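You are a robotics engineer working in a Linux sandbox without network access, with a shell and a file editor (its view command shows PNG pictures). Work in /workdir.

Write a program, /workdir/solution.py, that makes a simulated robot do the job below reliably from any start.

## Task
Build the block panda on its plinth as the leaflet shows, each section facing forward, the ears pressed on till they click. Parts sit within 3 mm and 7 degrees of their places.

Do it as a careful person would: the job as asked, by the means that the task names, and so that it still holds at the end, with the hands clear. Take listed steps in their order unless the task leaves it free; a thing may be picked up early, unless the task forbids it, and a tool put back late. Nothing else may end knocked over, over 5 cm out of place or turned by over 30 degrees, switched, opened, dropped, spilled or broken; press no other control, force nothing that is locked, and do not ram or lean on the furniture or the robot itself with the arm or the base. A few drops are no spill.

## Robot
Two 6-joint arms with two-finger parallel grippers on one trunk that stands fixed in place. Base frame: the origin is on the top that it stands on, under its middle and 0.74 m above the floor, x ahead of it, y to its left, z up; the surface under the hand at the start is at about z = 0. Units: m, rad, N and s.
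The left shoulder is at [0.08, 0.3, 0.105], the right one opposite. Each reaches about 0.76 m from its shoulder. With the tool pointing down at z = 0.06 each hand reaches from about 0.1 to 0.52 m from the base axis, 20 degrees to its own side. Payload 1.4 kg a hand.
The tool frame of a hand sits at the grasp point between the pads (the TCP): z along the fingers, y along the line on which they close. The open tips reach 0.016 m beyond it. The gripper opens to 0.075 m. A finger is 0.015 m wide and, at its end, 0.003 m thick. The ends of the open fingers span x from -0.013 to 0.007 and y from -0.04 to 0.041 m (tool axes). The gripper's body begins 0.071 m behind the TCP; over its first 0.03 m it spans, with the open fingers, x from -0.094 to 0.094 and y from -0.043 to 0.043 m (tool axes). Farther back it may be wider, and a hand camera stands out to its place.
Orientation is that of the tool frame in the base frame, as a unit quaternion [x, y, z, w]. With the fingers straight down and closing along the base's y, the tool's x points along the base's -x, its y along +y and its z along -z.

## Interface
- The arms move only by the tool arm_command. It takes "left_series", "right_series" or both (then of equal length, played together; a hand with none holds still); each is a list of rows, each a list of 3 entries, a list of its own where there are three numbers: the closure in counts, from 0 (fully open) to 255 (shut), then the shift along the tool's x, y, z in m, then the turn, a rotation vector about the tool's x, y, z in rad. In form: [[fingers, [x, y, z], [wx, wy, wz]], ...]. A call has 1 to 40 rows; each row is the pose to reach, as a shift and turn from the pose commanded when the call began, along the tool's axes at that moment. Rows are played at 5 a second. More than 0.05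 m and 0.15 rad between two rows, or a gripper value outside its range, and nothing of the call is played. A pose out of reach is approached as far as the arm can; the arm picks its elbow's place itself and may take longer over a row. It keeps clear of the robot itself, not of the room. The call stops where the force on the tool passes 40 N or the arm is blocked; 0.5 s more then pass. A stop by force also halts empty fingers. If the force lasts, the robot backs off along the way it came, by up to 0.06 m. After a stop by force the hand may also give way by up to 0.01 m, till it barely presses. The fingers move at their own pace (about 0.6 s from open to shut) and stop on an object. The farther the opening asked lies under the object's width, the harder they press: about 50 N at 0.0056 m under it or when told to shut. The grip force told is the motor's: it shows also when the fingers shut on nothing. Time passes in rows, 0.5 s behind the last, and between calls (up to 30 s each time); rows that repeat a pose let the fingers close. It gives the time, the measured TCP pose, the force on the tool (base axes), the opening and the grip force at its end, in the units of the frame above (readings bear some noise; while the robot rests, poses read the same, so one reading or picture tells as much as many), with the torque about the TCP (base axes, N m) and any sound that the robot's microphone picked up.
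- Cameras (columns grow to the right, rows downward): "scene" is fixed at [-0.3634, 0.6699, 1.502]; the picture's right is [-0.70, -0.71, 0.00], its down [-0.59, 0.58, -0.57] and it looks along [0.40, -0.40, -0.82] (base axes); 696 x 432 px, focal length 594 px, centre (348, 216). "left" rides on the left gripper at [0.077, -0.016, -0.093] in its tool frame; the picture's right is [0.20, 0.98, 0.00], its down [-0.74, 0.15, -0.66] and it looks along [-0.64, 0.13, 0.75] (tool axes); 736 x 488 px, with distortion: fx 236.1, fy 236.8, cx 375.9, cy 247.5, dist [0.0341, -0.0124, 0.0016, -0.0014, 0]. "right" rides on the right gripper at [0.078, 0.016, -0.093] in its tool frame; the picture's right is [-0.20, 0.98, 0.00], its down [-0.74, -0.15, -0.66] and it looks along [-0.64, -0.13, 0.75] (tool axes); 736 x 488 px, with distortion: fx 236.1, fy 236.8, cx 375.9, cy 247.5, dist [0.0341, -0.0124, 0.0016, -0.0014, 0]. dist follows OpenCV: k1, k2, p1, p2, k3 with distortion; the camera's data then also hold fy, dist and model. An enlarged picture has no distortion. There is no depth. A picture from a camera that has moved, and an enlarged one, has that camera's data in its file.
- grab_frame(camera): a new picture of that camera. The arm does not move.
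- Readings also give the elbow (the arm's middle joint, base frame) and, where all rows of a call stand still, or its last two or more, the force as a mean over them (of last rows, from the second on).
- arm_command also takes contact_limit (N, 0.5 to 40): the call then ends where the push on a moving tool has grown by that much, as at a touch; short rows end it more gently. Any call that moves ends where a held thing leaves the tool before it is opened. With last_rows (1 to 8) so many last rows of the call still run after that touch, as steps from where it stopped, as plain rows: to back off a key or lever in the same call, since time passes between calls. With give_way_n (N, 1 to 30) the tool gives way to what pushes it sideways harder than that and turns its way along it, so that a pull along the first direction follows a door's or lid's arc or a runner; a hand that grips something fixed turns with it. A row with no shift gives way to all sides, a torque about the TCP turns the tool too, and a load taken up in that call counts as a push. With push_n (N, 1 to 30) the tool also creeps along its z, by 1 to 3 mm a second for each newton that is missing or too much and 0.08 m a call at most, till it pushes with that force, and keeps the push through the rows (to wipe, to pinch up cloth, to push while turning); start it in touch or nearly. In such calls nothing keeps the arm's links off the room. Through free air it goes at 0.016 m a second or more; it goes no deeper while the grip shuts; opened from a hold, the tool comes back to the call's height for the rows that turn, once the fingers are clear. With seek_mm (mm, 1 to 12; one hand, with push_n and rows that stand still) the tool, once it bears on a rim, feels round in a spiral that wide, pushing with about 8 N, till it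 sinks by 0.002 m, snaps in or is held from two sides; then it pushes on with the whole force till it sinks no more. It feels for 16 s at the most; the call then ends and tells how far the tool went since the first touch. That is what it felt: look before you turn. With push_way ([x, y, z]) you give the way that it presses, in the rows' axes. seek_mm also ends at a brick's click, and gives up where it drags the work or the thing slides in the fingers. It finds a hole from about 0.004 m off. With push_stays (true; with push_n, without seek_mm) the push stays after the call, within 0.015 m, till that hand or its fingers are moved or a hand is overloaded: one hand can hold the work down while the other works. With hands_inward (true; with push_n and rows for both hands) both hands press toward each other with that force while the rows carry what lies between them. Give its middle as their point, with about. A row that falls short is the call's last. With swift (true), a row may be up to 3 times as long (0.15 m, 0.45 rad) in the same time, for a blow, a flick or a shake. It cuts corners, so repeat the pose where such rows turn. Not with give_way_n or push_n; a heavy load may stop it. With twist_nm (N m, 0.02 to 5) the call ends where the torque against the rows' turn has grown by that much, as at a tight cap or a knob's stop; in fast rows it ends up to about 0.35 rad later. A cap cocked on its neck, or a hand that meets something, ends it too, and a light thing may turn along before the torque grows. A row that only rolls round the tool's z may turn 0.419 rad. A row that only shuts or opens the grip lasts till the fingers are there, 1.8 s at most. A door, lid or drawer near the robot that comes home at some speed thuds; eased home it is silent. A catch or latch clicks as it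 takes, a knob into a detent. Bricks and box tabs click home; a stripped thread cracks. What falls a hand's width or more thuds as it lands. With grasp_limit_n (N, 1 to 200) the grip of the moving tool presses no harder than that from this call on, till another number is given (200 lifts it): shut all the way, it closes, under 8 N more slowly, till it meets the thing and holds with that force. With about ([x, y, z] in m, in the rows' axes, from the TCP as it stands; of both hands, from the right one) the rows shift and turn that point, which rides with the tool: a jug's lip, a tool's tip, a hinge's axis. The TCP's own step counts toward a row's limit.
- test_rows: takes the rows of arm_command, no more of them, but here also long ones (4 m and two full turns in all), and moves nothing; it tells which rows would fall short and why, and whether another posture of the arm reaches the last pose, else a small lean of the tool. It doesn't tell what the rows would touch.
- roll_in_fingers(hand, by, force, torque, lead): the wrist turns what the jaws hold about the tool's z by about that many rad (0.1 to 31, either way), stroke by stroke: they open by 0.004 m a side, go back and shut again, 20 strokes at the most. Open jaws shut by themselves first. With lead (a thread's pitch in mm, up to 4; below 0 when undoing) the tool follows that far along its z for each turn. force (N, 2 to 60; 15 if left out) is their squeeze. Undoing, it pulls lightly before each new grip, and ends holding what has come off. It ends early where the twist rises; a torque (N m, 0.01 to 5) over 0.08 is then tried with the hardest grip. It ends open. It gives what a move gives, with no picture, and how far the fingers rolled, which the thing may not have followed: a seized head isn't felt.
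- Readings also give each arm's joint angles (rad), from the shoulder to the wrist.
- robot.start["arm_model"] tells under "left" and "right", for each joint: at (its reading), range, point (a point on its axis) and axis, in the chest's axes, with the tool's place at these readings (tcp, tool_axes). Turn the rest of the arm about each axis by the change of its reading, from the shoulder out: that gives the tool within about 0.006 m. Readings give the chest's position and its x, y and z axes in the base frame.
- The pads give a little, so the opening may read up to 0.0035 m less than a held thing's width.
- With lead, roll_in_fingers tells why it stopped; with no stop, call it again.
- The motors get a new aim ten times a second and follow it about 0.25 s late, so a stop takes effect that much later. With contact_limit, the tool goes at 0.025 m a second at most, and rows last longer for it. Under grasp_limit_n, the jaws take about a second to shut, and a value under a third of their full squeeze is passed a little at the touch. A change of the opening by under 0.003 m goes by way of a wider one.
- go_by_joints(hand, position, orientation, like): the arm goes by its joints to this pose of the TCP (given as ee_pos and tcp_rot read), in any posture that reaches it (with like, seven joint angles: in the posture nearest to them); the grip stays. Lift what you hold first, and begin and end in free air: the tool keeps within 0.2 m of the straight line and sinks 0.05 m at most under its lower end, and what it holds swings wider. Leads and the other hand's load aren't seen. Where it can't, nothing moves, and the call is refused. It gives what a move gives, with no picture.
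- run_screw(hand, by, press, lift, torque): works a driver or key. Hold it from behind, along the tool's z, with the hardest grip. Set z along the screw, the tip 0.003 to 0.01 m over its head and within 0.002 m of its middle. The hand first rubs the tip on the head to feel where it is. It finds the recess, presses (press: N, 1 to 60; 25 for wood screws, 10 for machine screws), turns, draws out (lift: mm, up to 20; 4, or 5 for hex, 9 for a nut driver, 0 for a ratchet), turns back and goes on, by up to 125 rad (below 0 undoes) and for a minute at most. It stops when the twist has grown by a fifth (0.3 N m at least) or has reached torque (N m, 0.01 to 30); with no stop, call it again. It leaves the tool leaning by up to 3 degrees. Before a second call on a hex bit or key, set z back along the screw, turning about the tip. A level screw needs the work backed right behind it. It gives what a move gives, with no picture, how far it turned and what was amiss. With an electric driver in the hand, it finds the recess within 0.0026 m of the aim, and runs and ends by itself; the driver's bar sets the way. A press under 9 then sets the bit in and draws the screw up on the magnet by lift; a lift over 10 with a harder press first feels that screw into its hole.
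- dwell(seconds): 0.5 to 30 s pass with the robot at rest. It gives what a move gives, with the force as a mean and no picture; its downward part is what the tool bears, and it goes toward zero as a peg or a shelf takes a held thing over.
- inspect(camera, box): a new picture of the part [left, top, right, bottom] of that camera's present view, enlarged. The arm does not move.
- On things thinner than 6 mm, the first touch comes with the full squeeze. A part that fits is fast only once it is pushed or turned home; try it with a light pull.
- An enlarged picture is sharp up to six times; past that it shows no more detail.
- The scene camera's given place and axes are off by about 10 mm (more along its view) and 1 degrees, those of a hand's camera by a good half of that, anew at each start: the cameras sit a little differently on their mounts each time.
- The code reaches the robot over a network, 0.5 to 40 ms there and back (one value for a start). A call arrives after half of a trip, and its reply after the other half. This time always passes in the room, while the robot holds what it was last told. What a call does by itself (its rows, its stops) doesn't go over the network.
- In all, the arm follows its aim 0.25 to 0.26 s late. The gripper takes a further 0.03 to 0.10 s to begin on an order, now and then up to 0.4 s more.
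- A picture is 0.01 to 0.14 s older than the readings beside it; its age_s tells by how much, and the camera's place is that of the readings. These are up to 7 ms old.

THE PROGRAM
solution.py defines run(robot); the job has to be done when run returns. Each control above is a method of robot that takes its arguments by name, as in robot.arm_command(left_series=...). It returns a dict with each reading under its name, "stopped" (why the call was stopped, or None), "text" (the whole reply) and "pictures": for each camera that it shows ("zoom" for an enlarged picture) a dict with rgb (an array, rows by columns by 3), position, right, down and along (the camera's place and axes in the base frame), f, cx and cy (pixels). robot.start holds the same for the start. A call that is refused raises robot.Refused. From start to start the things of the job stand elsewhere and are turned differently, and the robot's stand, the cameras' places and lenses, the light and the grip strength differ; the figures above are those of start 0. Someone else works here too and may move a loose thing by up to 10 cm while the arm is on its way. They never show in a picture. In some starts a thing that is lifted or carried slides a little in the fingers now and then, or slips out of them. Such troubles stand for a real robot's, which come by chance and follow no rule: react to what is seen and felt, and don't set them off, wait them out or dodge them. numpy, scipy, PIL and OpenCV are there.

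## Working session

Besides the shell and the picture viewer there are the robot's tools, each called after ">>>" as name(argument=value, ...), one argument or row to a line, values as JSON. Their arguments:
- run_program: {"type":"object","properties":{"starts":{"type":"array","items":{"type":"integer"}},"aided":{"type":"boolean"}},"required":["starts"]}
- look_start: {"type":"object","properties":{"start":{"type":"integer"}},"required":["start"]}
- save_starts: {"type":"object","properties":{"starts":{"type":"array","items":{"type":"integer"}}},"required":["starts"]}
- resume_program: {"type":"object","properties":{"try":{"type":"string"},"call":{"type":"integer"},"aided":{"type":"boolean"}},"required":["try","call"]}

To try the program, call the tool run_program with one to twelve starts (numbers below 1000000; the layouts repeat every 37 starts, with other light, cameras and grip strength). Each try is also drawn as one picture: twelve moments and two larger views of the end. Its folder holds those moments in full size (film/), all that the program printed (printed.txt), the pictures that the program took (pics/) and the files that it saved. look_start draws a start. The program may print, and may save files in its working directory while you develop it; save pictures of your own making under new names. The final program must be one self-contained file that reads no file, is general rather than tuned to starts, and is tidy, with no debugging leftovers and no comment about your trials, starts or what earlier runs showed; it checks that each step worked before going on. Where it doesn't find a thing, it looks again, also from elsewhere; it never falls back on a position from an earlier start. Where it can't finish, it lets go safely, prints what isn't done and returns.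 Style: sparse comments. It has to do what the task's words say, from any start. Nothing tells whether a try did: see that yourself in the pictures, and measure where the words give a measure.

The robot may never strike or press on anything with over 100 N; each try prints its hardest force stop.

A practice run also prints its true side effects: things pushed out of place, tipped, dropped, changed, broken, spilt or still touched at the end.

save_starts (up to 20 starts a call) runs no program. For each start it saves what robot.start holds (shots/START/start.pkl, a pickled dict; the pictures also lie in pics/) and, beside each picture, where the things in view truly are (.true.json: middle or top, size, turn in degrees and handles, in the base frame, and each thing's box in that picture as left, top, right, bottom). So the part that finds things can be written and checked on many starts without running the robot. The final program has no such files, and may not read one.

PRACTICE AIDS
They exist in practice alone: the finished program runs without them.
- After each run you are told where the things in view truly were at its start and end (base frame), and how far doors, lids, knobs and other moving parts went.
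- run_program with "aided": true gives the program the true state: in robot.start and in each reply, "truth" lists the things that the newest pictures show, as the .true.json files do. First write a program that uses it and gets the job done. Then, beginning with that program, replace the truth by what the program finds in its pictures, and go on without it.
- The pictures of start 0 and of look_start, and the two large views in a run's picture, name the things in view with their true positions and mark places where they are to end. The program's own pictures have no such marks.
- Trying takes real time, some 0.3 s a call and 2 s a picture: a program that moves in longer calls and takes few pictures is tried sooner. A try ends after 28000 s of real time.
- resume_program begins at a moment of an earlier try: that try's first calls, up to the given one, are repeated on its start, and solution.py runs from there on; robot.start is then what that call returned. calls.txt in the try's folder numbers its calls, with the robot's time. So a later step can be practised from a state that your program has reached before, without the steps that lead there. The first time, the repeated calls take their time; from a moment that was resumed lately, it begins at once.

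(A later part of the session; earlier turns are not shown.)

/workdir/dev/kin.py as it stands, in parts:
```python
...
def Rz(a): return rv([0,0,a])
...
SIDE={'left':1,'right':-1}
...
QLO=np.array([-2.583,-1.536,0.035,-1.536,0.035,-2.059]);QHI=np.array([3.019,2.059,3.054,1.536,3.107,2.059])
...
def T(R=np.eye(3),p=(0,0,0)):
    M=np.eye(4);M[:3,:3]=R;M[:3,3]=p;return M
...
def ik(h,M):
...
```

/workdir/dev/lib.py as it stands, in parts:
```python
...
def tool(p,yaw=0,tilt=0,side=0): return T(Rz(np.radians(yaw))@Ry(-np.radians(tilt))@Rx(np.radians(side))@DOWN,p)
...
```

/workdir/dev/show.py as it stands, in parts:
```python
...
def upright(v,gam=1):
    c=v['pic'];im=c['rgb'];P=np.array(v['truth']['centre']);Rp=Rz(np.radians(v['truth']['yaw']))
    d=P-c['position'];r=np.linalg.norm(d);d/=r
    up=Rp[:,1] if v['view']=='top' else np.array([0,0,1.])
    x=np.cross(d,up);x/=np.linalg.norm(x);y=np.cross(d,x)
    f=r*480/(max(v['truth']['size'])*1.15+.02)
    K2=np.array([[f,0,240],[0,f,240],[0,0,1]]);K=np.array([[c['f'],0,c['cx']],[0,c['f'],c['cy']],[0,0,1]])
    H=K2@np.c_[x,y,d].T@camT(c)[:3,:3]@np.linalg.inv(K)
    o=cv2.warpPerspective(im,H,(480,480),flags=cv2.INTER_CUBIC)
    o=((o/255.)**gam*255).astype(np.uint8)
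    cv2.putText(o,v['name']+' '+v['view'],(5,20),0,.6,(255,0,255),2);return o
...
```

View /workdir/m1.png

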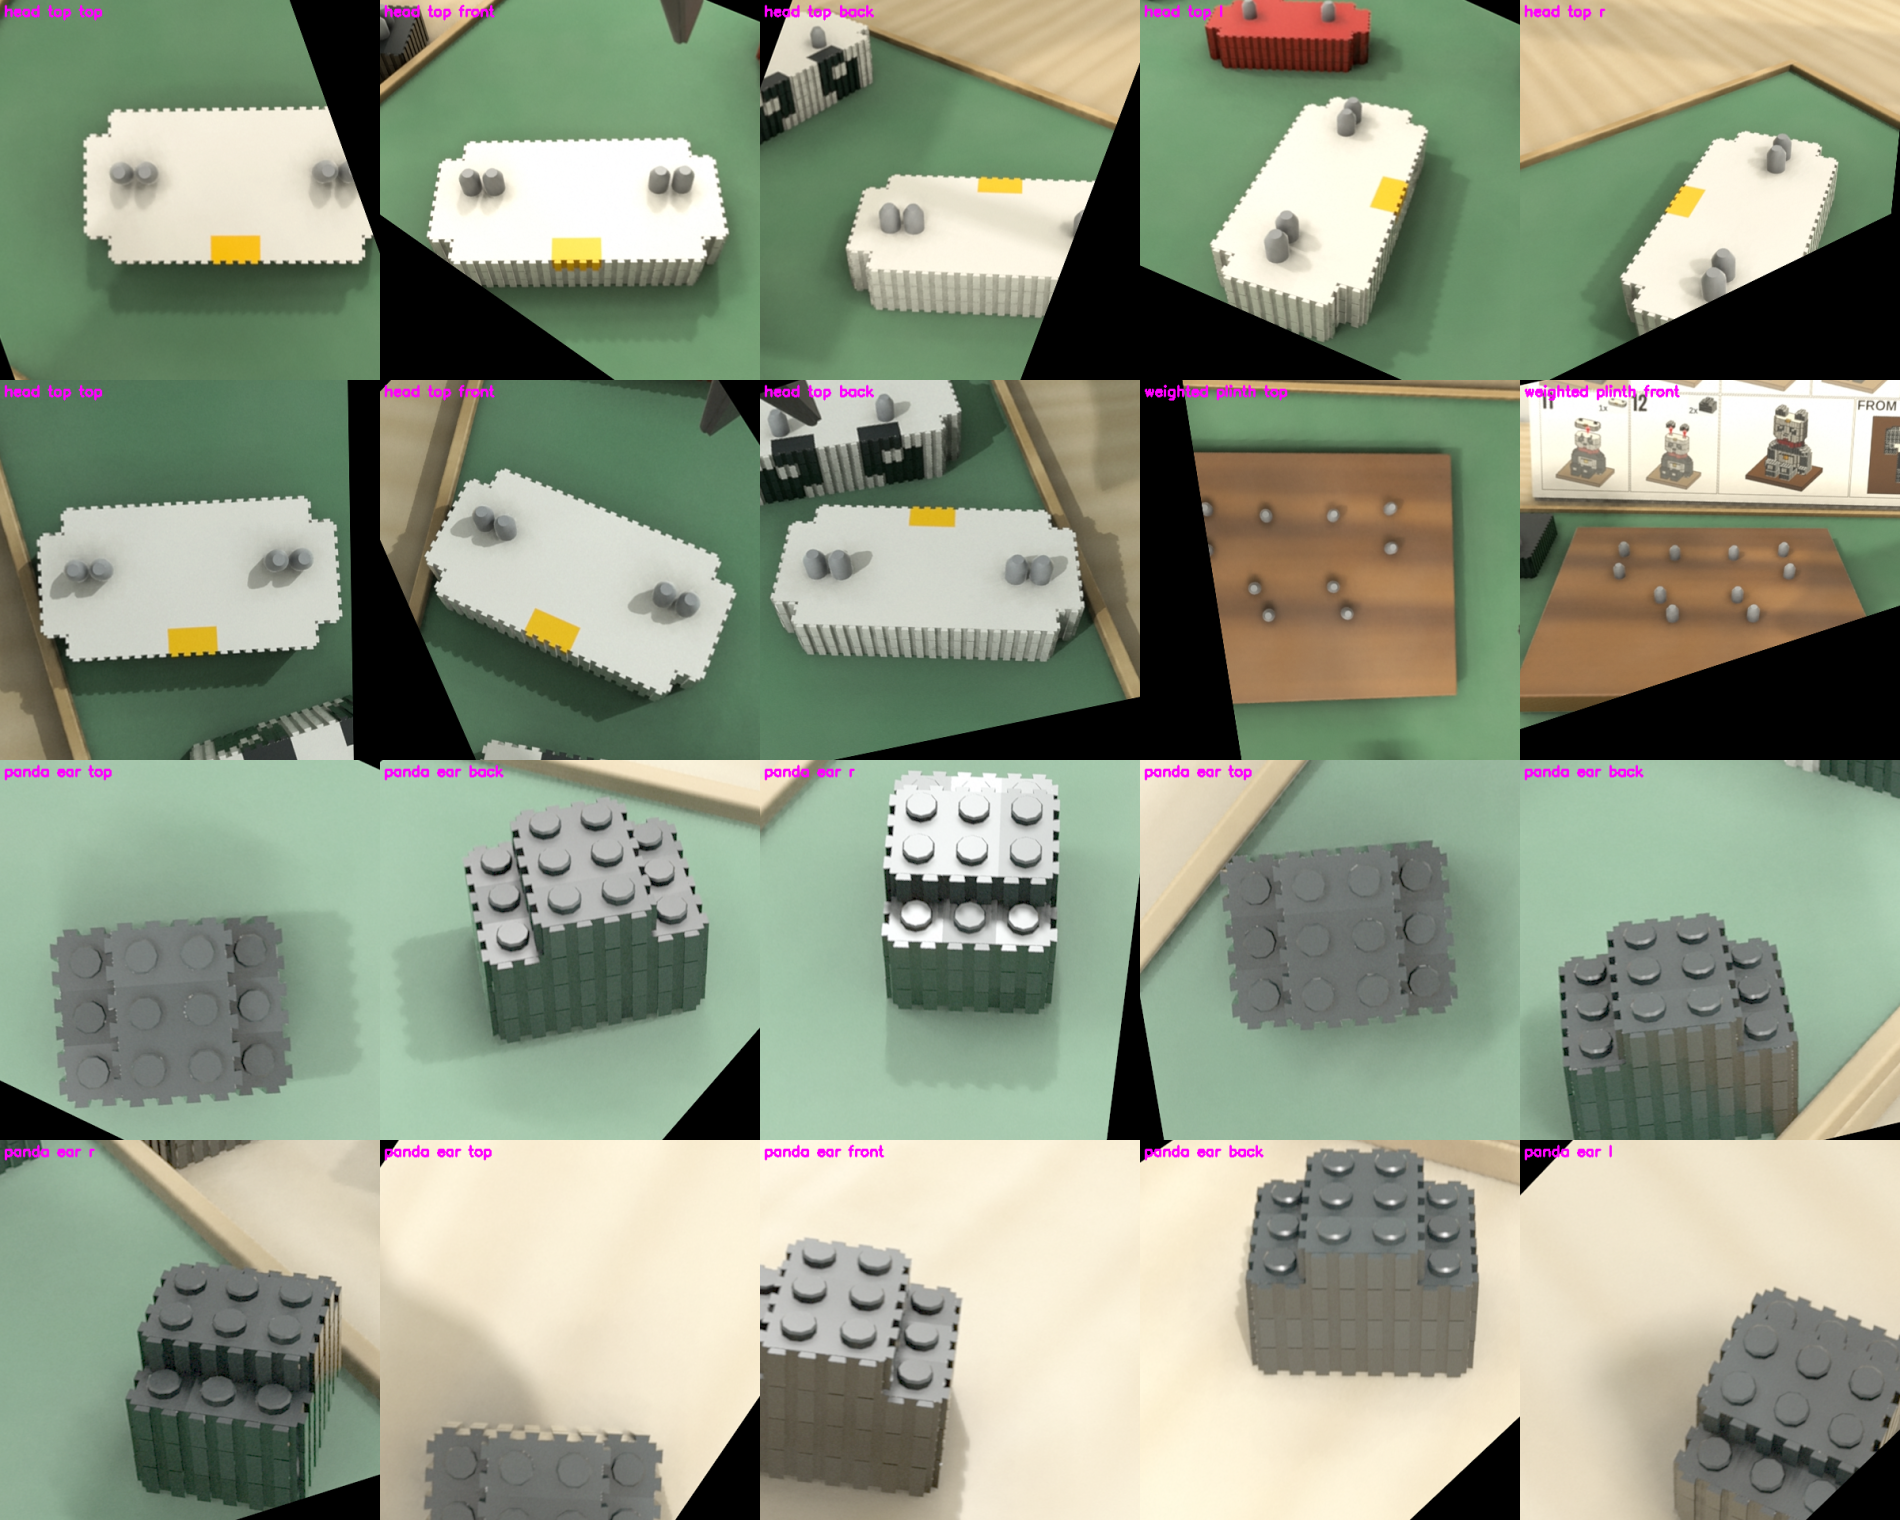

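View /workdir/m2.png

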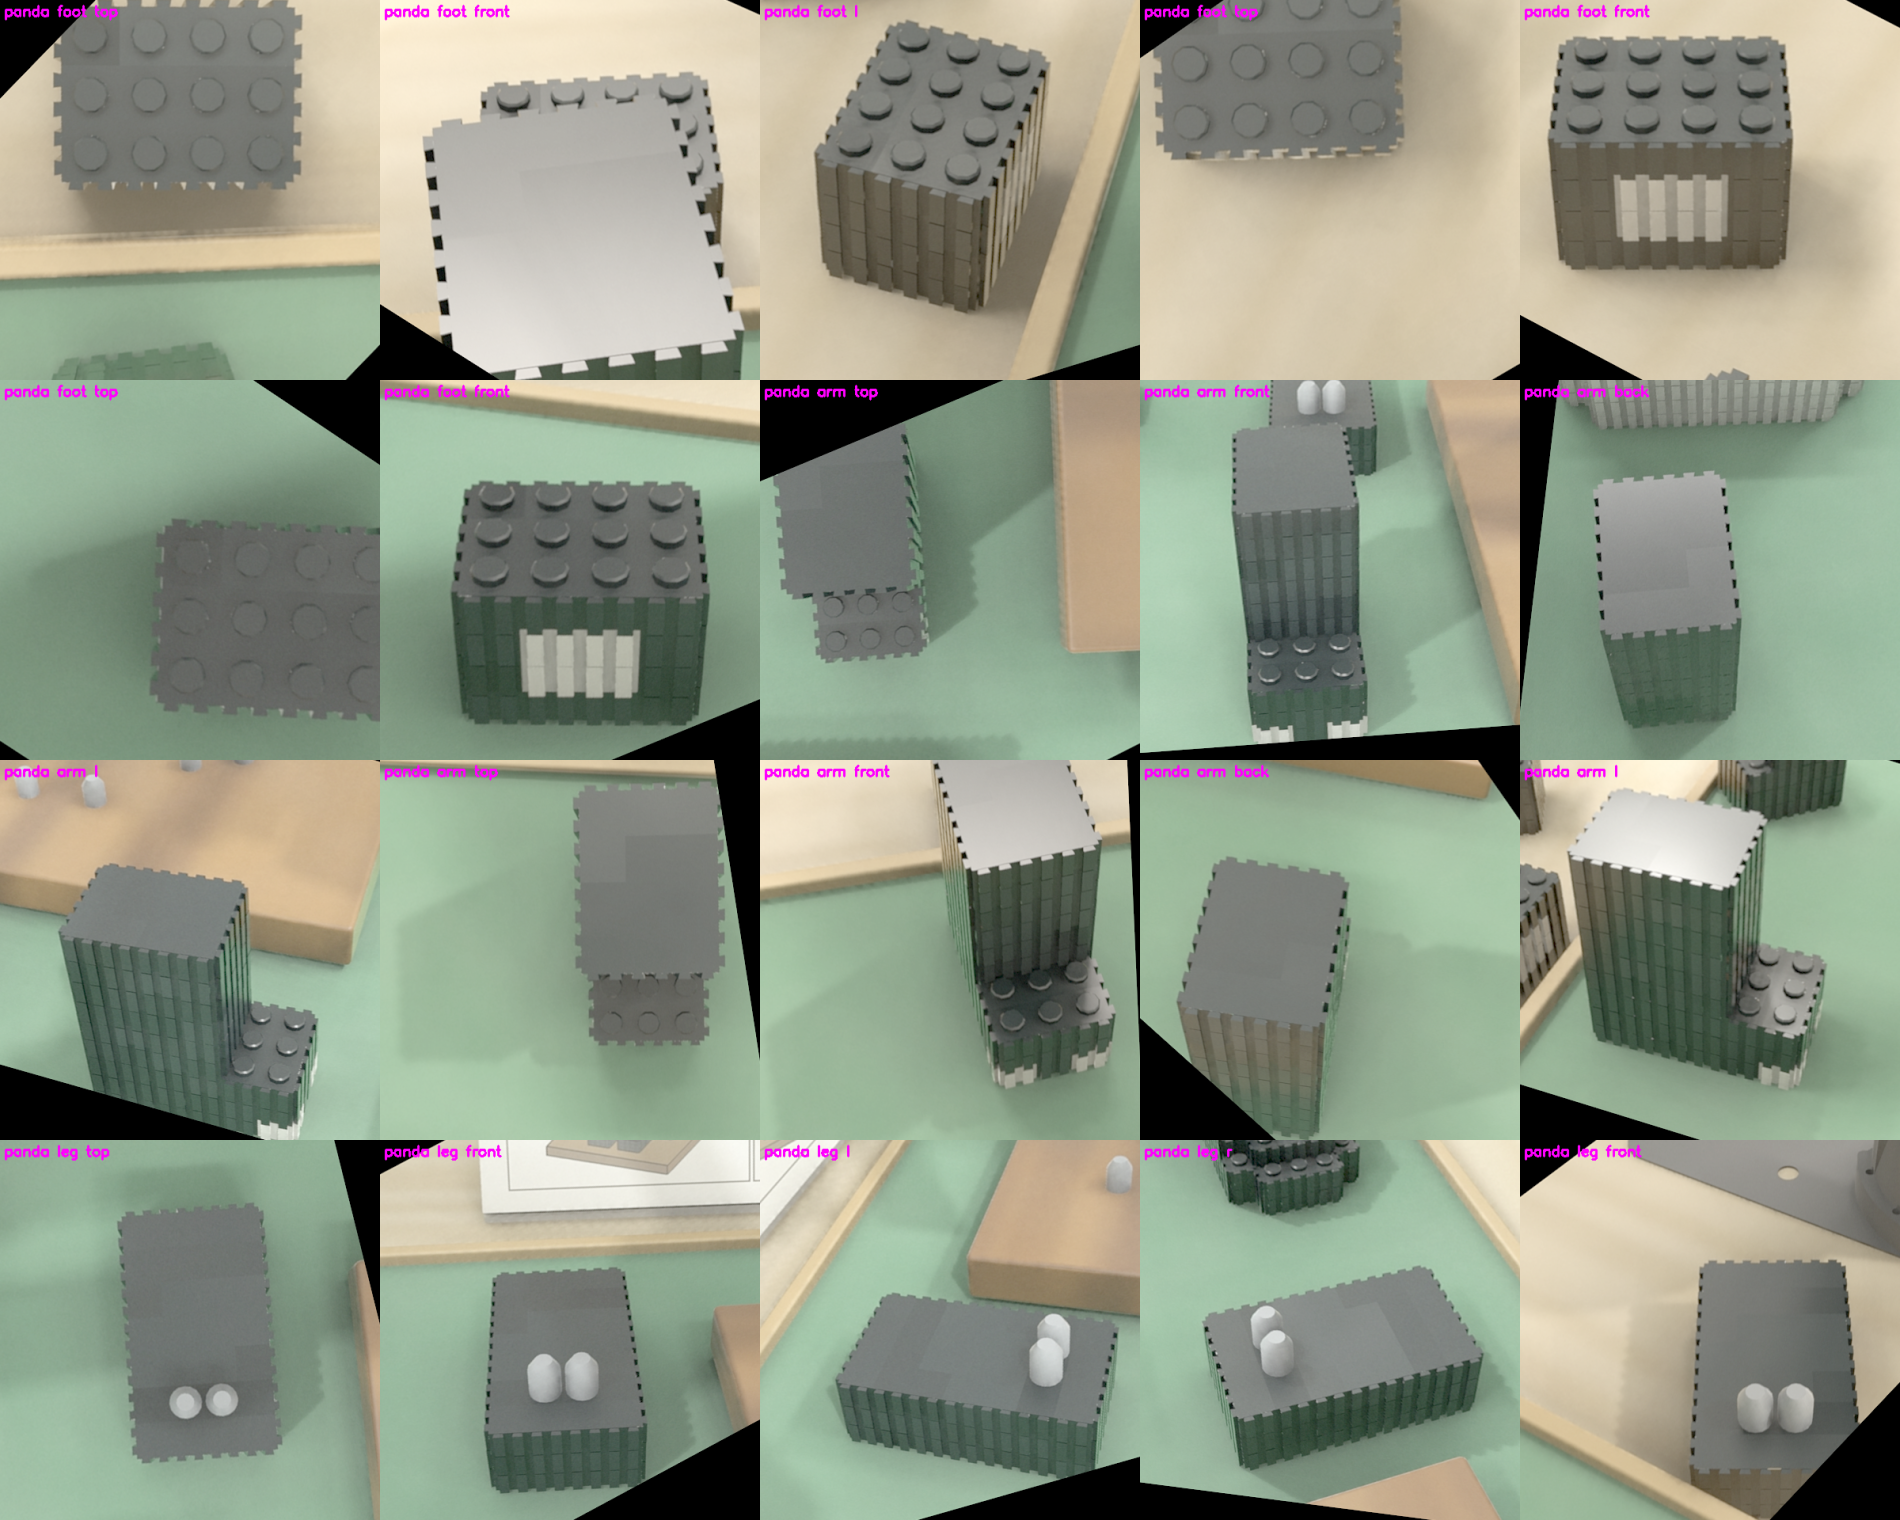

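```bash
cd /workdir; python3 - <<'E' 2>/dev/null
import sys;sys.path.insert(0,'/workdir/dev')
from lib import *
import json
def ok(h,M):
    q=ik(h,M); return q is not None and (q>QLO+.05).all() and (q<QHI-.05).all() and q[2]>.35
for i in range(20):
    t=json.load(open(f'/workdir/shots/{i}/pics/000_scene.true.json'))['things'][0]
    P=T(Rz(np.radians(t['yaw'])),t['centre'][:2]+[.025])
    s=f"{i} {t['centre'][:2]} {t['yaw']}"
    for nm,p,yaws in (('hip',[0,.036,.018],(0,180)),('head',[0,.036,.16],(0,180)),('ear',[.032,.04,.18],(0,90,180,270))):
        s+='\n    '+nm+': '
        for h in SIDE:
            for yw in yaws:
                g=[tl for tl in range(-40,65,5) if all(ok(h,P@tool(np.array(p)+[0,0,dz],yw,tl)) for dz in (0,.03))]
                if g: s+=f' {h[0]}{yw}:{g[0]}..{g[-1]}'
    print(s)
E
python3 -c "
import cv2,numpy as np
ims=[cv2.resize(cv2.imread(f'/workdir/shots/{i}/pics/000_{c}.png'),(348,216),interpolation=cv2.INTER_AREA) for c in ('scene','left') for i in range(5,20)]
cv2.imwrite('/workdir/m.png',np.vstack([np.hstack(ims[i:i+5]) for i in range(0,30,5)]))
"
```

```text
0 [0.354, 0.019] 14.0
    hip:  l0:-15..60 l180:-40..-15 r0:5..60
    head:  l0:30..60 l180:-40..-20 r0:30..60
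    ear:  l0:35..60 l180:-40..-40 l270:30..60 r0:40..60 r90:50..60 r270:-40..-35
1 [0.396, -0.127] 9.0
    hip:  l0:25..60 l180:-40..-10 r0:-5..60
    head:  l0:55..60 l180:-40..-40 r0:20..60
    ear:  l0:60..60 l270:50..60 r0:30..60
2 [0.384, -0.021] -88.0
    hip:  l0:10..60 r0:-40..-30 r180:5..60
    head:  l0:40..60 r0:-40..-30 r180:40..60
    ear:  l0:50..60 l90:50..60 r0:-40..-35 r90:35..60 r180:45..60
3 [0.397, 0.202] -3.0
    hip:  l0:-10..60
    head:  l0:15..60
    ear:  l0:25..60
4 [0.365, -0.045] -90.0
    hip:  l0:15..60 r0:-40..-25 r180:0..60
    head:  l0:40..60 r0:-40..-25 r180:35..60
    ear:  l0:50..60 l90:50..60 r0:-40..-30 r90:30..60 r180:40..60
5 [0.365, -0.095] -90.0
    hip:  l0:25..60 r0:-40..-5 r180:-10..60
    head:  l0:45..60 r0:-40..-25 r180:35..60
    ear:  l0:55..60 r0:-40..-40 r90:25..60 r180:50..60
6 [0.402, 0.01] -98.0
    hip:  l0:10..60 l180:-40..-5 r180:15..60
    head:  l0:50..60 l180:-40..-40 r180:40..60
    ear:  l0:55..60 l90:40..60 l180:-40..-40 r90:40..60 r180:40..60
7 [0.32, 0.226] 87.0
    hip:  l0:-40..25 l180:-40..55 r0:35..60
    head:  r0:50..60
    ear:  l270:20..60 r0:60..60
8 [0.365, -0.045] -90.0
    hip:  l0:15..60 r0:-40..-25 r180:0..60
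    head:  l0:40..60 r0:-40..-25 r180:35..60
    ear:  l0:50..60 l90:50..60 r0:-40..-30 r90:30..60 r180:40..60
9 [0.381, -0.024] -89.0
    hip:  l0:10..60 r0:-40..-35 r180:5..60
    head:  l0:40..60 r0:-40..-35 r180:40..60
    ear:  l0:50..60 l90:50..60 r0:-40..-35 r90:30..60 r180:45..60
10 [0.365, 0.205] -90.0
    hip:  l0:-35..60 l180:-40..25 r180:45..60
    head:  r180:60..60
    ear:  l90:25..60 r180:60..60
11 [0.361, 0.061] -85.0
    hip:  l0:-5..60 r180:15..60
    head:  l0:30..60 r180:45..60
    ear:  l0:40..60 l90:35..60 r90:40..60 r180:45..60
12 [0.323, 0.138] -90.0
    hip:  l0:-25..60 l180:-40..5 r180:25..60
    head:  l0:30..60 l180:-40..-25 r180:45..60
    ear:  l0:40..60 l90:25..60 l180:-40..-30 r90:55..60 r180:45..60
13 [0.312, 0.224] -1.0
    hip:  l0:-20..60
    head:  l0:15..60
    ear:  l0:20..60
14 [0.365, 0.005] -90.0
    hip:  l0:5..60 r180:5..60
    head:  l0:35..60 r180:35..60
    ear:  l0:45..60 l90:40..60 r90:35..60 r180:40..60
15 [0.386, -0.007] 165.0
    hip:  l180:10..60 r0:-40..-20 r180:-5..60
    head:  l180:30..60 r0:-40..-25 r180:35..60
    ear:  l90:45..60 l180:35..60 l270:-40..-35 r0:-40..-30 r180:40..60 r270:25..60
16 [0.365, 0.205] -90.0
    hip:  l0:-35..60 l180:-40..25 r180:45..60
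    head:  r180:60..60
    ear:  l90:25..60 r180:60..60
17 [0.362, -0.034] 86.0
    hip:  l180:0..60 r0:-10..60
    head:  l180:30..60 r0:25..60
    ear:  l180:30..60 l270:30..60 r0:30..60 r90:-40..-25 r270:35..60
18 [0.365, 0.105] -90.0
    hip:  l0:-10..60 l180:-40..0 r180:25..60
    head:  l0:35..60 l180:-40..-25 r180:50..60
    ear:  l0:40..60 l90:30..60 l180:-40..-30 r90:50..60 r180:50..60
19 [0.365, -0.095] -90.0
    hip:  l0:25..60 r0:-40..-5 r180:-10..60
    head:  l0:45..60 r0:-40..-25 r180:35..60
    ear:  l0:55..60 r0:-40..-40 r90:25..60 r180:50..60
```

View /workdir/m.png

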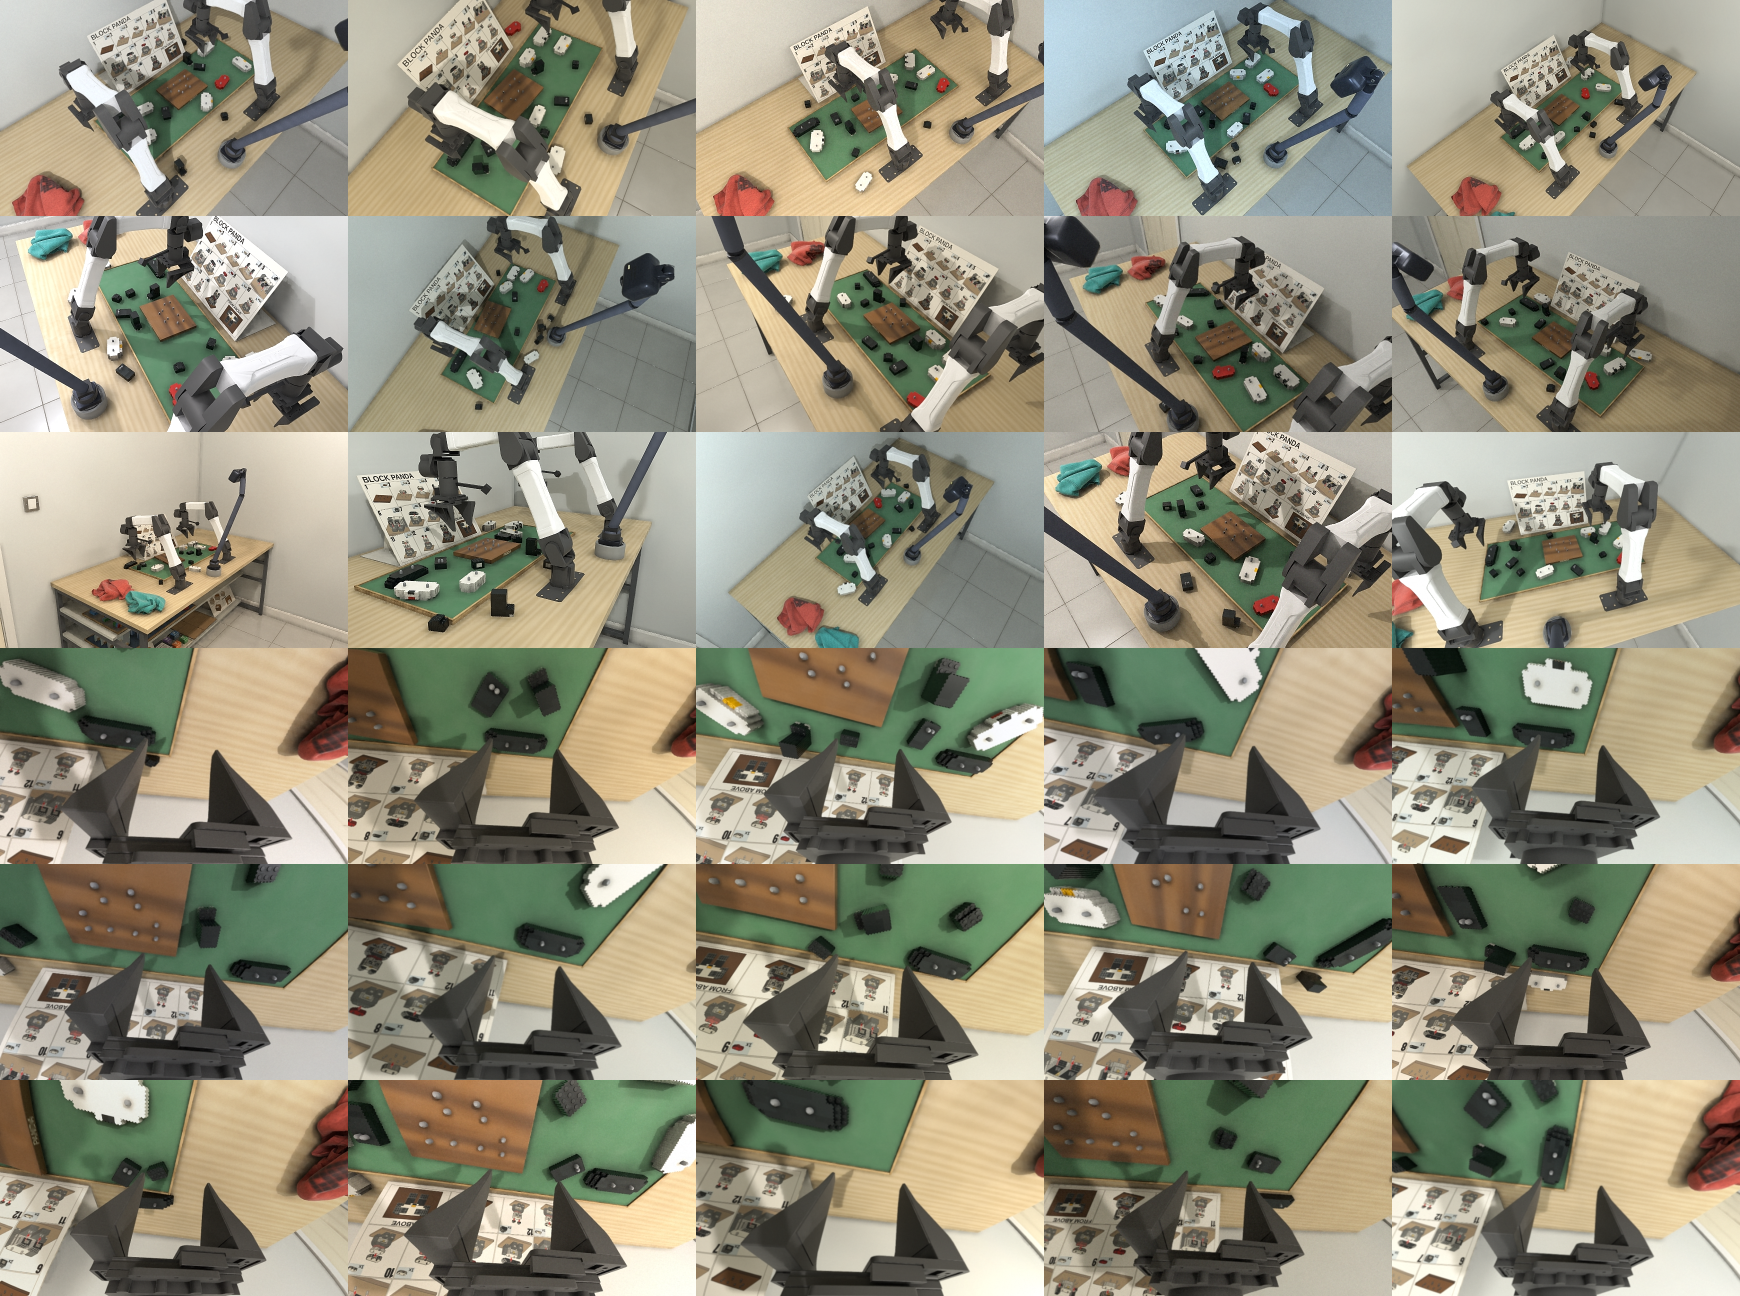

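```bash
cd /workdir; mkdir -p src; cat > src/a_base.py <<'E'
"""Builds the block panda on its plinth, guided by the two hand cameras."""
import itertools

import cv2
import numpy as np
from scipy.spatial.transform import Rotation

MM = 1e-3
DEG = np.pi / 180


# ---------------------------------------------------------------- geometry

def rot(v):
    return cv2.Rodrigues(np.asarray(v, float))[0]


def rotvec(R):
    return Rotation.from_matrix(R[:3, :3]).as_rotvec()


def frame(p=(0, 0, 0), R=np.eye(3)):
    M = np.eye(4)
    M[:3, :3], M[:3, 3] = R, p
    return M


def shift(x=0., y=0., z=0.):
    return frame((x, y, z))


def turn(axis, angle):
    c, s = np.cos(angle), np.sin(angle)
    i, j = (axis + 1) % 3, (axis + 2) % 3
    M = np.eye(4)
    M[i, i], M[i, j], M[j, i], M[j, j] = c, -s, s, c
    return M


def inv(M):
    return frame(-M[:3, :3].T @ M[:3, 3], M[:3, :3].T)


def apply(M, P):
    return np.asarray(P) @ M[:3, :3].T + M[:3, 3]


def nudge(M, d):
    """M shifted by d[:3] and turned about its own origin by d[3:], in the outer axes."""
    return frame(M[:3, 3] + d[:3], rot(d[3:]) @ M[:3, :3])


def offset(A, B):
    """The nudge that takes A to B."""
    return np.r_[B[:3, 3] - A[:3, 3], rotvec(B[:3, :3] @ A[:3, :3].T)]


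def norm(v, axis=-1):
    return np.linalg.norm(v, axis=axis)


def unit(v):
    return np.asarray(v, float) / norm(v)


def heading(M):
    return np.arctan2(M[1, 0] - M[0, 1], M[0, 0] + M[1, 1])


def corners(lo, hi):
    return np.array(list(itertools.product(*zip(lo, hi))), float)
E
cat > src/b_parts.py <<'E'
# ---------------------------------------------------------------- the kit
# A part's frame: origin under the middle of its main block, -y to its front, z up.

CELL = np.array([8, 8, 6]) * MM
PEG_HEIGHT = 9 * MM
PLINTH_SIZE = np.array([190, 150, 16]) * MM
WHITE, BLACK, RED, YELLOW, GREY, BROWN, MAT, WOOD, OTHER = range(9)
PAINT = {'w': WHITE, 'k': BLACK, 'r': RED, 'y': YELLOW}
RIB = (1.0 * MM, .9 * MM, 1.2 * MM)  # depth, half width at the root and at the face


class Shape:
    """Quads for drawing, and boxes for keeping clear."""

    def __init__(self):
        self.faces, self.boxes = [], []

    def add(self, quad, colour, kind, anchor, fine=None):
        self.faces.append((quad, colour, kind, anchor, fine))

    def add_knob(self, x, y, z, rings, colour, fine=None):
        a = np.arange(13) * np.pi / 6
        loops = [np.c_[x + r * np.cos(a), y + r * np.sin(a), np.full(13, z + h)] for r, h in rings]
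        at = (x, y, z + MM)
        for level, (lo, hi) in enumerate(zip(loops, loops[1:])):
            for i in range(12):
                self.add([lo[i], lo[i + 1], hi[i + 1], hi[i]], colour, 18 + level * 4 + i // 3, at, fine)
        top = loops[-1]
        for i in range(5):
            self.add([top[i], top[i + 1], top[10 - i], top[11 - i]], colour, 26, at, fine)

    def add_peg(self, x, y, z):
        self.add_knob(x * MM, y * MM, z, [(3.5 * MM, 0), (3.5 * MM, 6 * MM), (1.9 * MM, PEG_HEIGHT)], GREY)

    def finish(self):
        self.detail = []
        for fine in (False, True):
            quads, colour, kind, anchor, _ = map(np.array, zip(*[f for f in self.faces if f[4] in (None, fine)]))
            normal = np.cross(quads[:, 2] - quads[:, 0], quads[:, 3] - quads[:, 1])
            groups, group = np.unique(colour * 32 + kind, return_inverse=True)
            self.detail.append(dict(quads=quads, normal=normal / norm(normal)[:, None], anchor=anchor,
                                    group=group, colour=groups // 32, kind=groups % 32))
        self.boxes = np.array(self.boxes)
        self.lo, self.hi = self.boxes[:, 0].min(0), self.boxes[:, 1].max(0)
        self.middle = (self.lo + self.hi) / 2
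        self.radius = norm(self.hi - self.lo) / 2
        return self


def upright_quad(a, b, z0, z1):
    return [[*a, z0], [*b, z0], [*b, z1], [*a, z1]]


def brick_shape(blocks, pegs=(), studs_from=None):
    """Blocks are (paint, x0, x1, y0, y1, z0, z1) in cells; a later one paints over an earlier one."""
    shape, cells = Shape(), {}
    for paint, *span in blocks:
        lo, hi = np.array(span[::2], float), np.array(span[1::2], float)
        new = list(itertools.product(*[np.arange(a + .5, b) for a, b in zip(lo, hi)]))
        if any(c not in cells for c in new):
            shape.boxes.append([lo * CELL, hi * CELL])
        cells.update(dict.fromkeys(new, PAINT[paint]))
    height = max(c[2] for c in cells) + .5
    depth, root, face = RIB
    for (i, j, k), colour in cells.items():
        x, y, z = np.array([i, j, k]) * CELL
        z0, z1 = z - CELL[2] / 2, z + CELL[2] / 2
        ring = np.array([[-4, -4], [4, -4], [4, 4], [-4, 4]]) * MM + [x, y]
        if (i, j, k + 1) not in cells:
            shape.add(np.c_[ring, [z1] * 4], colour, 0, (x, y, z1))
            if k + .5 < height or studs_from:
                shape.add_knob(x, y, z1, [(2.4 * MM, 0), (2.4 * MM, 1.6 * MM)], colour, True)
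        if (i, j, k - 1) not in cells:
            shape.add(np.c_[ring[::-1], [z0] * 4], colour, 1, (x, y, z0))
        for side, (di, dj) in enumerate([(0, -1), (1, 0), (0, 1), (-1, 0)]):
            def bare(n):
                return cells.get((i, j, n)) == colour and (i + di, j + dj, n) not in cells
            if not bare(k) or bare(k - 1):
                continue
            run = next(n for n in itertools.count(1) if not bare(k + n))
            top = z0 + run * CELL[2]
            a, out, along = ring[side], np.array([di, dj]), np.array([-dj, di])
            shape.add(upright_quad(a, a + along * CELL[0], z0, top), colour, 2 + side, (x, y, z), False)
            line = [(0, 0)]
            for c in (2 * MM, 6 * MM):
                line += [(c - root, 0), (c - face, depth), (c + face, depth), (c + root, 0)]
            line = [a + along * u + out * v for u, v in line + [(CELL[0], 0)]]
            for n, (p, q) in enumerate(zip(line, line[1:])):
                at = (x + di * CELL[0], y + dj * CELL[1], z)
                shape.add(upright_quad(p, q, z0, top), colour, 2 + side + 4 * (n % 4), at, True)
            for tooth in (line[1:5], line[5:9]):
                shape.add(np.c_[tooth, [top] * 4], colour, 0, (*at[:2], top), True)
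                shape.add(np.c_[tooth[::-1], [z0] * 4], colour, 1, (*at[:2], z0), True)
    for x, y in pegs:
        shape.add_peg(x, y, height * CELL[2])
    shape.pegs = np.array([[x * MM, y * MM, height * CELL[2]] for x, y in pegs]).reshape(-1, 3)
    return shape.finish()


def plinth_shape(pegs):
    shape = Shape()
    w, d, h = PLINTH_SIZE / [2, 2, 1]
    ring = np.array([[-w, -d], [w, -d], [w, d], [-w, d]])
    shape.boxes.append([[-w, -d, -h], [w, d, 0]])
    shape.add(np.c_[ring, [0] * 4], BROWN, 0, (9, 9, 0))
    for side in range(4):
        shape.add(upright_quad(ring[side], ring[(side + 1) % 4], -h, 0), BROWN, 2 + side, (9, 9, 0))
    for x, y in pegs:
        shape.add_peg(x, y, 0)
    shape.pegs = np.array([[x * MM, y * MM, 0] for x, y in pegs])
    return shape.finish()


def slab(paint, w, d, z0, z1):
    """A layer of w by d cells without its four corner cells."""
    return [(paint, -w / 2, w / 2, 1 - d / 2, d / 2 - 1, z0, z1), (paint, 1 - w / 2, w / 2 - 1, -d / 2, d / 2, z0, z1)]


def mirrored(*blocks):
    return [b for c, x0, x1, *rest in blocks for b in ((c, x0, x1, *rest), (c, -x1, -x0, *rest))]


PEG_PAIR = [(-20, 0), (20, 0)]
SHAPES = {
    'plinth': plinth_shape([(-20, 36), (20, 36), (-55, 40), (55, 40), (-55, 16), (55, 16),
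                            (-28, -6), (-20, -22), (20, -6), (28, -22)]),
    'hip': brick_shape(slab('w', 10, 5, 0, 4), PEG_PAIR),
    'belly': brick_shape(slab('w', 10, 5, 0, 5) + [('w', -3, 3, -3.5, -2.5, 0, 4), ('y', -1, 1, -3.5, -2.5, 2, 4)],
                         PEG_PAIR),
    'arm': brick_shape([('k', -1.5, 1.5, -1, 3, 0, 9), ('k', -1.5, 1.5, -3, -1, 0, 3)]
                       + mirrored(('w', .5, 1.5, -3, -2, 0, 1))),
    'leg': brick_shape([('k', -2, 2, -3.5, 3.5, 0, 3)], [(-4, -16), (4, -16)]),
    'foot': brick_shape([('k', -2, 2, -1.5, 1.5, 0, 4), ('w', -1, 1, -1.5, -.5, 1, 3)], studs_from=True),
    'shoulder': brick_shape(slab('k', 16, 5, 0, 2) + slab('k', 14, 5, 2, 3) + slab('k', 12, 5, 3, 4), PEG_PAIR),
    'scarf': brick_shape(slab('r', 10, 5, 0, 3) + [('r', 1, 3, -3.5, -2.5, 0, 3)], PEG_PAIR),
    'snout': brick_shape(slab('w', 10, 6, 0, 1) + slab('w', 12, 6, 1, 4) + [
        ('w', -2, 2, -4, -3, 0, 4), ('k', -1, 1, -4, -3, 3, 4), ('r', -1, 1, -4, -3, 1, 2)], [(-28, -4), (28, -4)]),
    'eyes': brick_shape(slab('w', 12, 6, 0, 4) + mirrored(
        ('k', 1, 3, -3, -2, 1, 4), ('k', 2, 4, -3, -2, 0, 3), ('w', 2, 3, -3, -2, 2, 3)), [(-20, -12), (20, -12)]),
    'head': brick_shape(slab('w', 12, 6, 0, 3) + [('y', -1, 1, -3, -2, 2, 3)],
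                        [(-36, 4), (-28, 4), (28, 4), (36, 4)]),
    'ear': brick_shape([('k', -2, 2, -1.5, 1.5, 0, 3), ('k', -1, 1, -1.5, 1.5, 3, 4)], studs_from=True),
}
E
cat > src/d_vision.py <<'E'
# ---------------------------------------------------------------- pictures

class View:
    """A pinhole picture; pose takes camera axes to the base frame."""

    def __init__(self, rgb, K, pose, valid=None):
        self.rgb, self.K, self.pose = rgb, K, pose
        self.size = rgb.shape[1::-1]
        self.valid = np.ones(rgb.shape[:2], np.float32) if valid is None else valid

    def project(self, P):
        X = apply(inv(self.pose), P) @ self.K.T
        return X[..., :2] / np.maximum(X[..., 2:], 1e-3)

    def rays(self, uv):
        uv = np.asarray(uv, float)
        return np.concatenate([uv, np.ones_like(uv[..., :1])], -1) @ (self.pose[:3, :3] @ np.linalg.inv(self.K)).T

    def on_level(self, uv, z):
        d, eye = self.rays(uv), self.pose[:3, 3]
        return eye + d * ((z - eye[2]) / np.minimum(d[..., 2:], -1e-3))

    def warped(self, R, K, size):
        H = K @ R.T @ self.pose[:3, :3] @ np.linalg.inv(self.K)
        rgb = self.rgb
        if K[0, 0] < .7 * self.K[0, 0]:
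            rgb = cv2.GaussianBlur(rgb, (0, 0), .45 * self.K[0, 0] / K[0, 0])
        rgb = cv2.warpPerspective(rgb, H, size, flags=cv2.INTER_LINEAR, borderMode=cv2.BORDER_REPLICATE)
        return View(rgb, K, frame(self.pose[:3, 3], R), cv2.warpPerspective(self.valid, H, size))

    def facing(self, point, radius, pixel):
        """The picture as a camera aimed at the point would see it, with a pixel of that size there."""
        z = point - self.pose[:3, 3]
        f = norm(z) / pixel
        z = unit(z)
        x = unit(np.cross(self.pose[:3, 1], z))
        n = int(radius / pixel)
        return self.warped(np.c_[x, np.cross(z, x), z], np.array([[f, 0, n], [0, f, n], [0, 0, 1]]), (2 * n + 1,) * 2)

    def scaled(self, k):
        K = np.array([[k, 0, (k - 1) / 2], [0, k, (k - 1) / 2], [0, 0, 1]]) @ self.K
        return self.warped(self.pose[:3, :3], K, tuple(int(n * k) for n in self.size))


class Drawing:
    """Bodies, given as (shape, pose), as the view would show them; face 0 is the background."""

    def __init__(self, view, bodies, fine, over=1):
        K = np.array([[over, 0, (over - 1) / 2], [0, over, (over - 1) / 2], [0, 0, 1]]) @ view.K
        size = np.array(view.size) * over
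        self.face = np.zeros(size[::-1], np.int32)
        eye, to_camera = view.pose[:3, 3], inv(view.pose)
        planes, body, group, colour, kind = [[[0, 0, 1e-3]]], [[-1]], [[0]], [[OTHER]], [[0]]
        faces = groups = 1
        for b in far_to_near(bodies, eye):
            shape, pose = bodies[b]
            m, e, M = shape.detail[fine], apply(inv(pose), eye), to_camera @ pose
            reach = ((m['quads'][:, 0] - e) * m['normal']).sum(1)
            front = np.flatnonzero(reach < -1e-5)
            X = apply(M, m['quads'][front]) @ K.T
            uv = np.clip(X[..., :2] / np.maximum(X[..., 2:], 1e-3), -2e4, 2e4)
            keep = (X[..., 2].min(1) > 4 * MM) & (uv.max(1) > 0).all(1) & (uv.min(1) < size).all(1)
            front, uv = front[keep], uv[keep]
            away = m['anchor'][front] - e
            order = np.lexsort((-norm(m['quads'][front].mean(1)[:, :2] - e[:2]), -np.round(norm(away[:, :2]), 6)))
            front = front[order]
            for n, quad in enumerate(np.round(uv[order] * 16).astype(np.int32), faces):
                cv2.fillConvexPoly(self.face, quad, n, cv2.LINE_8, 4)
            planes.append(m['normal'][front] @ M[:3, :3].T @ np.linalg.inv(view.K) / reach[front, None])
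            body.append(np.full(len(front), b))
            group.append(m['group'][front] + groups)
            colour.append(m['colour'])
            kind.append(m['kind'])
            faces, groups = faces + len(front), groups + len(m['colour'])
        self.planes, self.body, self.group, self.colour, self.kind = map(
            np.concatenate, (planes, body, group, colour, kind))


def far_to_near(bodies, eye):
    """An order of drawing, from the plane that parts each two bodies best."""
    n = len(bodies)
    hides = np.zeros((n, n), bool)
    if n > 1:
        points = np.array([apply(M, corners(s.lo, s.hi)) for s, M in bodies])
        aim = points.mean(1) - eye
        wide = np.array([s.radius + PEG_HEIGHT for s, _ in bodies]) / norm(aim)
        aim /= norm(aim)[:, None]
        near = np.arccos(np.clip(aim @ aim.T, -1, 1)) < wide[:, None] + wide
        for a, b in zip(*np.nonzero(np.triu(near, 1))):
            axes = np.c_[bodies[a][1][:3, :3], bodies[b][1][:3, :3]]
            axes = np.c_[axes, -axes]
            end, start = (points[a] @ axes).max(0), (points[b] @ axes).min(0)
            k = np.argmax(start - end)
            if eye @ axes[:, k] > (start[k] + end[k]) / 2:
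                hides[b, a] = True
            else:
                hides[a, b] = True
    order, left = [], list(range(n))
    while left:
        order.append(min(left, key=lambda i: hides[i, left].sum()))
        left.remove(order[-1])
    return order


OPPONENT = np.array([[.33, .34, .33], [1., -1., 0.], [.35, .35, -.7]], np.float32)


def smooth(image, sigma):
    return cv2.GaussianBlur(image, (0, 0), sigma)


def local_colours(image, group, weight, count, tile):
    """For each tile and group of faces, the mean colour which that group has around the tile."""
    h, w = group.shape
    ny, nx = h // tile + 1, w // tile + 1
    index = ((np.arange(h) // tile)[:, None] * nx + np.arange(w) // tile) * count + group
    sums = np.stack([np.bincount(index.ravel(), (weight * c).ravel(), ny * nx * count)
                     for c in (*cv2.split(image), 1)], -1).astype(np.float32).reshape(ny, nx, count * 4)
    total = 0
    for sigma, share in ((.8, 1), (2.5, 3e-3), (30, 1e-5)):
        A, B = [np.exp(-.5 * ((np.arange(n)[:, None] - np.arange(n)) / sigma) ** 2).astype(np.float32) for n in (ny, nx)]
        total = total + share * (B @ (A @ sums.reshape(ny, -1)).reshape(sums.shape))
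    total = total.reshape(-1, 4)
    return total[:, :3] / (total[:, 3:] + 1e-12), index - group


class Template:
    """The drawn edges of each moving set of bodies, coloured from the picture itself."""

    def __init__(self, view, bodies, sets, blur, fine, by_class=False):
        over = 2
        d = Drawing(view, bodies, fine, over)
        face = d.face[::over, ::over]
        group = d.group[face]
        disc = cv2.getStructuringElement(cv2.MORPH_ELLIPSE, (2 * int(1.3 * blur + .5) + 1,) * 2)
        small = group.astype(np.uint16)
        edge = cv2.dilate(small, disc) != cv2.erode(small, disc)
        if by_class:
            image = class_features(classify(view.rgb))
            table = CLASS_FEATURES[d.colour]
            drawn = table[d.group][d.face]
        else:
            image = view.rgb.astype(np.float32) @ OPPONENT.T
            used, index = np.unique(d.group, return_inverse=True)
            weight = view.valid * np.where(edge, .03, 1).astype(np.float32)
            table, base = local_colours(image, index[face], weight, len(used), max(12, int(5 * blur)))
            drawn = table[np.repeat(np.repeat(base, over, 0), over, 1) + index[d.face]]
        drawn = smooth(cv2.resize(drawn, view.size, interpolation=cv2.INTER_AREA), np.hypot(blur, .7))
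        self.image = smooth(image, blur)
        self.noise = smooth(((self.image - drawn) ** 2).sum(2), 2 * blur + 2)

        # An edge moves with the nearest surface beside it.
        v, u = np.nonzero(edge & (smooth(view.valid, blur + 1) > .97))
        step = max(1, int(blur))
        keep = (u + 3 * v) % (step * step) == 0
        u, v = u[keep], v[keep]
        r = len(disc) // 2
        around = np.array([(0, 0)] + [(round(r * np.cos(a)), round(r * np.sin(a))) for a in np.arange(8) * np.pi / 4])
        uu, vv = np.clip(u + around[:, :1], 0, view.size[0] - 1), np.clip(v + around[:, 1:], 0, view.size[1] - 1)
        faces = face[vv, uu]
        plane = d.planes[faces]
        nearness = plane[..., 0] * uu + plane[..., 1] * vv + plane[..., 2]
        best = nearness.argmax(0), np.arange(len(u))
        owner = d.body[faces[best]]
        points = view.pose[:3, 3] + view.rays(np.c_[u, v]) / nearness[best][:, None]
        slope = np.stack([cv2.Sobel(drawn, cv2.CV_32F, 1 - k, k, scale=1 / 8)[v, u] for k in (0, 1)], -1)
        self.view, self.parts = view, []
        for members in sets:
            k = np.isin(owner, members)
            self.parts.append((points[k], drawn[v[k], u[k]], slope[k], self.noise[v[k], u[k]]))
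        self.share = step * step / (4 * np.pi * (blur ** 2 + 2))
        self.floor = (.15 if by_class else 3.) ** 2

    def equations(self, n, motion, pivot):
        """Normal equations for a further nudge of set n, which has made that motion since it was drawn."""
        points, drawn, slope, noise = self.parts[n]
        if len(points) < 10:
            return np.zeros((6, 6)), np.zeros(6)
        view, points = self.view, apply(motion, points)
        uv = view.project(points).astype(np.float32)
        error = sample(self.image, uv) - drawn
        weight = self.share / (self.floor + .7 * noise + .3 * (error ** 2).sum(1))
        depth = (points - view.pose[:3, 3]) @ view.pose[:3, 2]
        P = view.K @ view.pose[:3, :3].T
        J = (P[:2] - uv[:, :, None] * P[2]) / depth[:, None, None]
        J = slope @ np.concatenate([J, np.cross((points - pivot)[:, None], J)], 2)
        J, weight = J.reshape(-1, 6), np.repeat(weight, 3)
        return (J.T * weight) @ J, -(J.T * weight) @ error.ravel()


def sample(image, uv):
    n = len(uv)
    grid = np.resize(uv, (n // 512 + 1, 512, 2))
    return cv2.remap(image, grid, None, cv2.INTER_LINEAR, borderMode=cv2.BORDER_REPLICATE).reshape(-1, 3)[:n]
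E
cat > dev/env.py <<'E'
import glob,sys,pickle,os,time,json
for _f in sorted(glob.glob('/workdir/src/*.py')): exec(compile(open(_f).read(),_f,'exec'),globals())
np.set_printoptions(precision=4,suppress=True,linewidth=170)
NAMES={'weighted plinth':'plinth','hip section':'hip','belly section':'belly','panda arm':'arm','panda leg':'leg','panda foot':'foot','shoulder section':'shoulder','panda scarf':'scarf','snout section':'snout','eye section':'eyes','head top':'head','panda ear':'ear'}
def true_pose(t):
    k=NAMES[t['name']];s=SHAPES[k];M=frame(t['centre'])@turn(2,t['yaw']*DEG)
    hz=(s.lo[2]+s.hi[2]+(PEG_HEIGHT if len(s.pegs) else 0))/2
    return k,M@shift(-s.middle[0],-s.middle[1],-hz)
def pic_view(c):
    K=np.array([[c['f'],0,c['cx']],[0,c.get('fy',c['f']),c['cy']],[0,0,1]]);rgb=c['rgb']
    if 'dist' in c: rgb=cv2.undistort(rgb,K,np.array(c['dist']))
    return View(rgb,K,frame(c['position'],Rotation.from_matrix(np.c_[c['right'],c['down'],c['along']]).as_matrix()))
def overlay(view,bodies,fine=True,gam=.7,col=(255,0,255),mode='body'):
    d=Drawing(view,bodies,fine);g=d.group[d.face]
    if mode=='body': g=(d.body[d.face]+1)*64+d.colour[g]*2+(d.kind[g]==0)*(g>0)
    g=g.astype(np.uint16);e=cv2.dilate(g,np.ones((2,2)))!=cv2.erode(g,np.ones((2,2)))
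    o=((view.rgb/255.)**gam*255).astype(np.uint8);o[e]=o[e]*.35+np.array(col)*.65;return o
def sheet(ims,n=4,path='/workdir/m.png',size=None):
    if size: ims=[cv2.resize(i,size,interpolation=cv2.INTER_AREA) for i in ims]
    ims=ims+[ims[0]*0]*(-len(ims)%n)
    cv2.imwrite(path,np.vstack([np.hstack(ims[i:i+n]) for i in range(0,len(ims),n)])[...,::-1])
def label(im,s,y=18):
    im=np.ascontiguousarray(im);cv2.putText(im,s,(4,y),0,.55,(0,0,0),3);cv2.putText(im,s,(4,y),0,.55,(255,255,0),1);return im
def fmt(d): return np.r_[d[:3]/MM,d[3:]/DEG].round(2)
E
cat > dev/t1.py <<'E'
exec(open('/workdir/dev/env.py').read())
V=[v for s in (9,11) for v in pickle.load(open(f'/workdir/runs/005_start{s}/views.pkl','rb'))]
pal=np.array([[240,240,230],[50,50,50],[200,30,30],[240,200,0],[130,130,140],[140,80,40],[0,0,0],[0,0,0],[60,120,70]])
ims=[]
for k,s in SHAPES.items():
    eye=s.middle+unit([.5,-1,.7])*s.radius*5
    v=View(np.zeros((10,10,3),np.uint8),np.eye(3),frame(eye,np.c_[[1,0,0],[0,0,-1],[0,1,0]])).facing(s.middle,s.radius*1.1,s.radius/150)
    t=time.time();d=Drawing(v,[(s,np.eye(4))],True);t=time.time()-t
    g=d.group[d.face];im=(pal[d.colour[g]]*(1-(d.kind[g]*7%11)/25)[...,None]).astype(np.uint8)
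    ims.append(label(im,f'{k} {len(d.body)} {t*1e3:.1f}ms'))
sheet(ims,4,size=(330,330))
E
time python3 dev/t1.py
```

```text
real	0m0.666s
user	0m0.631s
sys	0m0.181s
```

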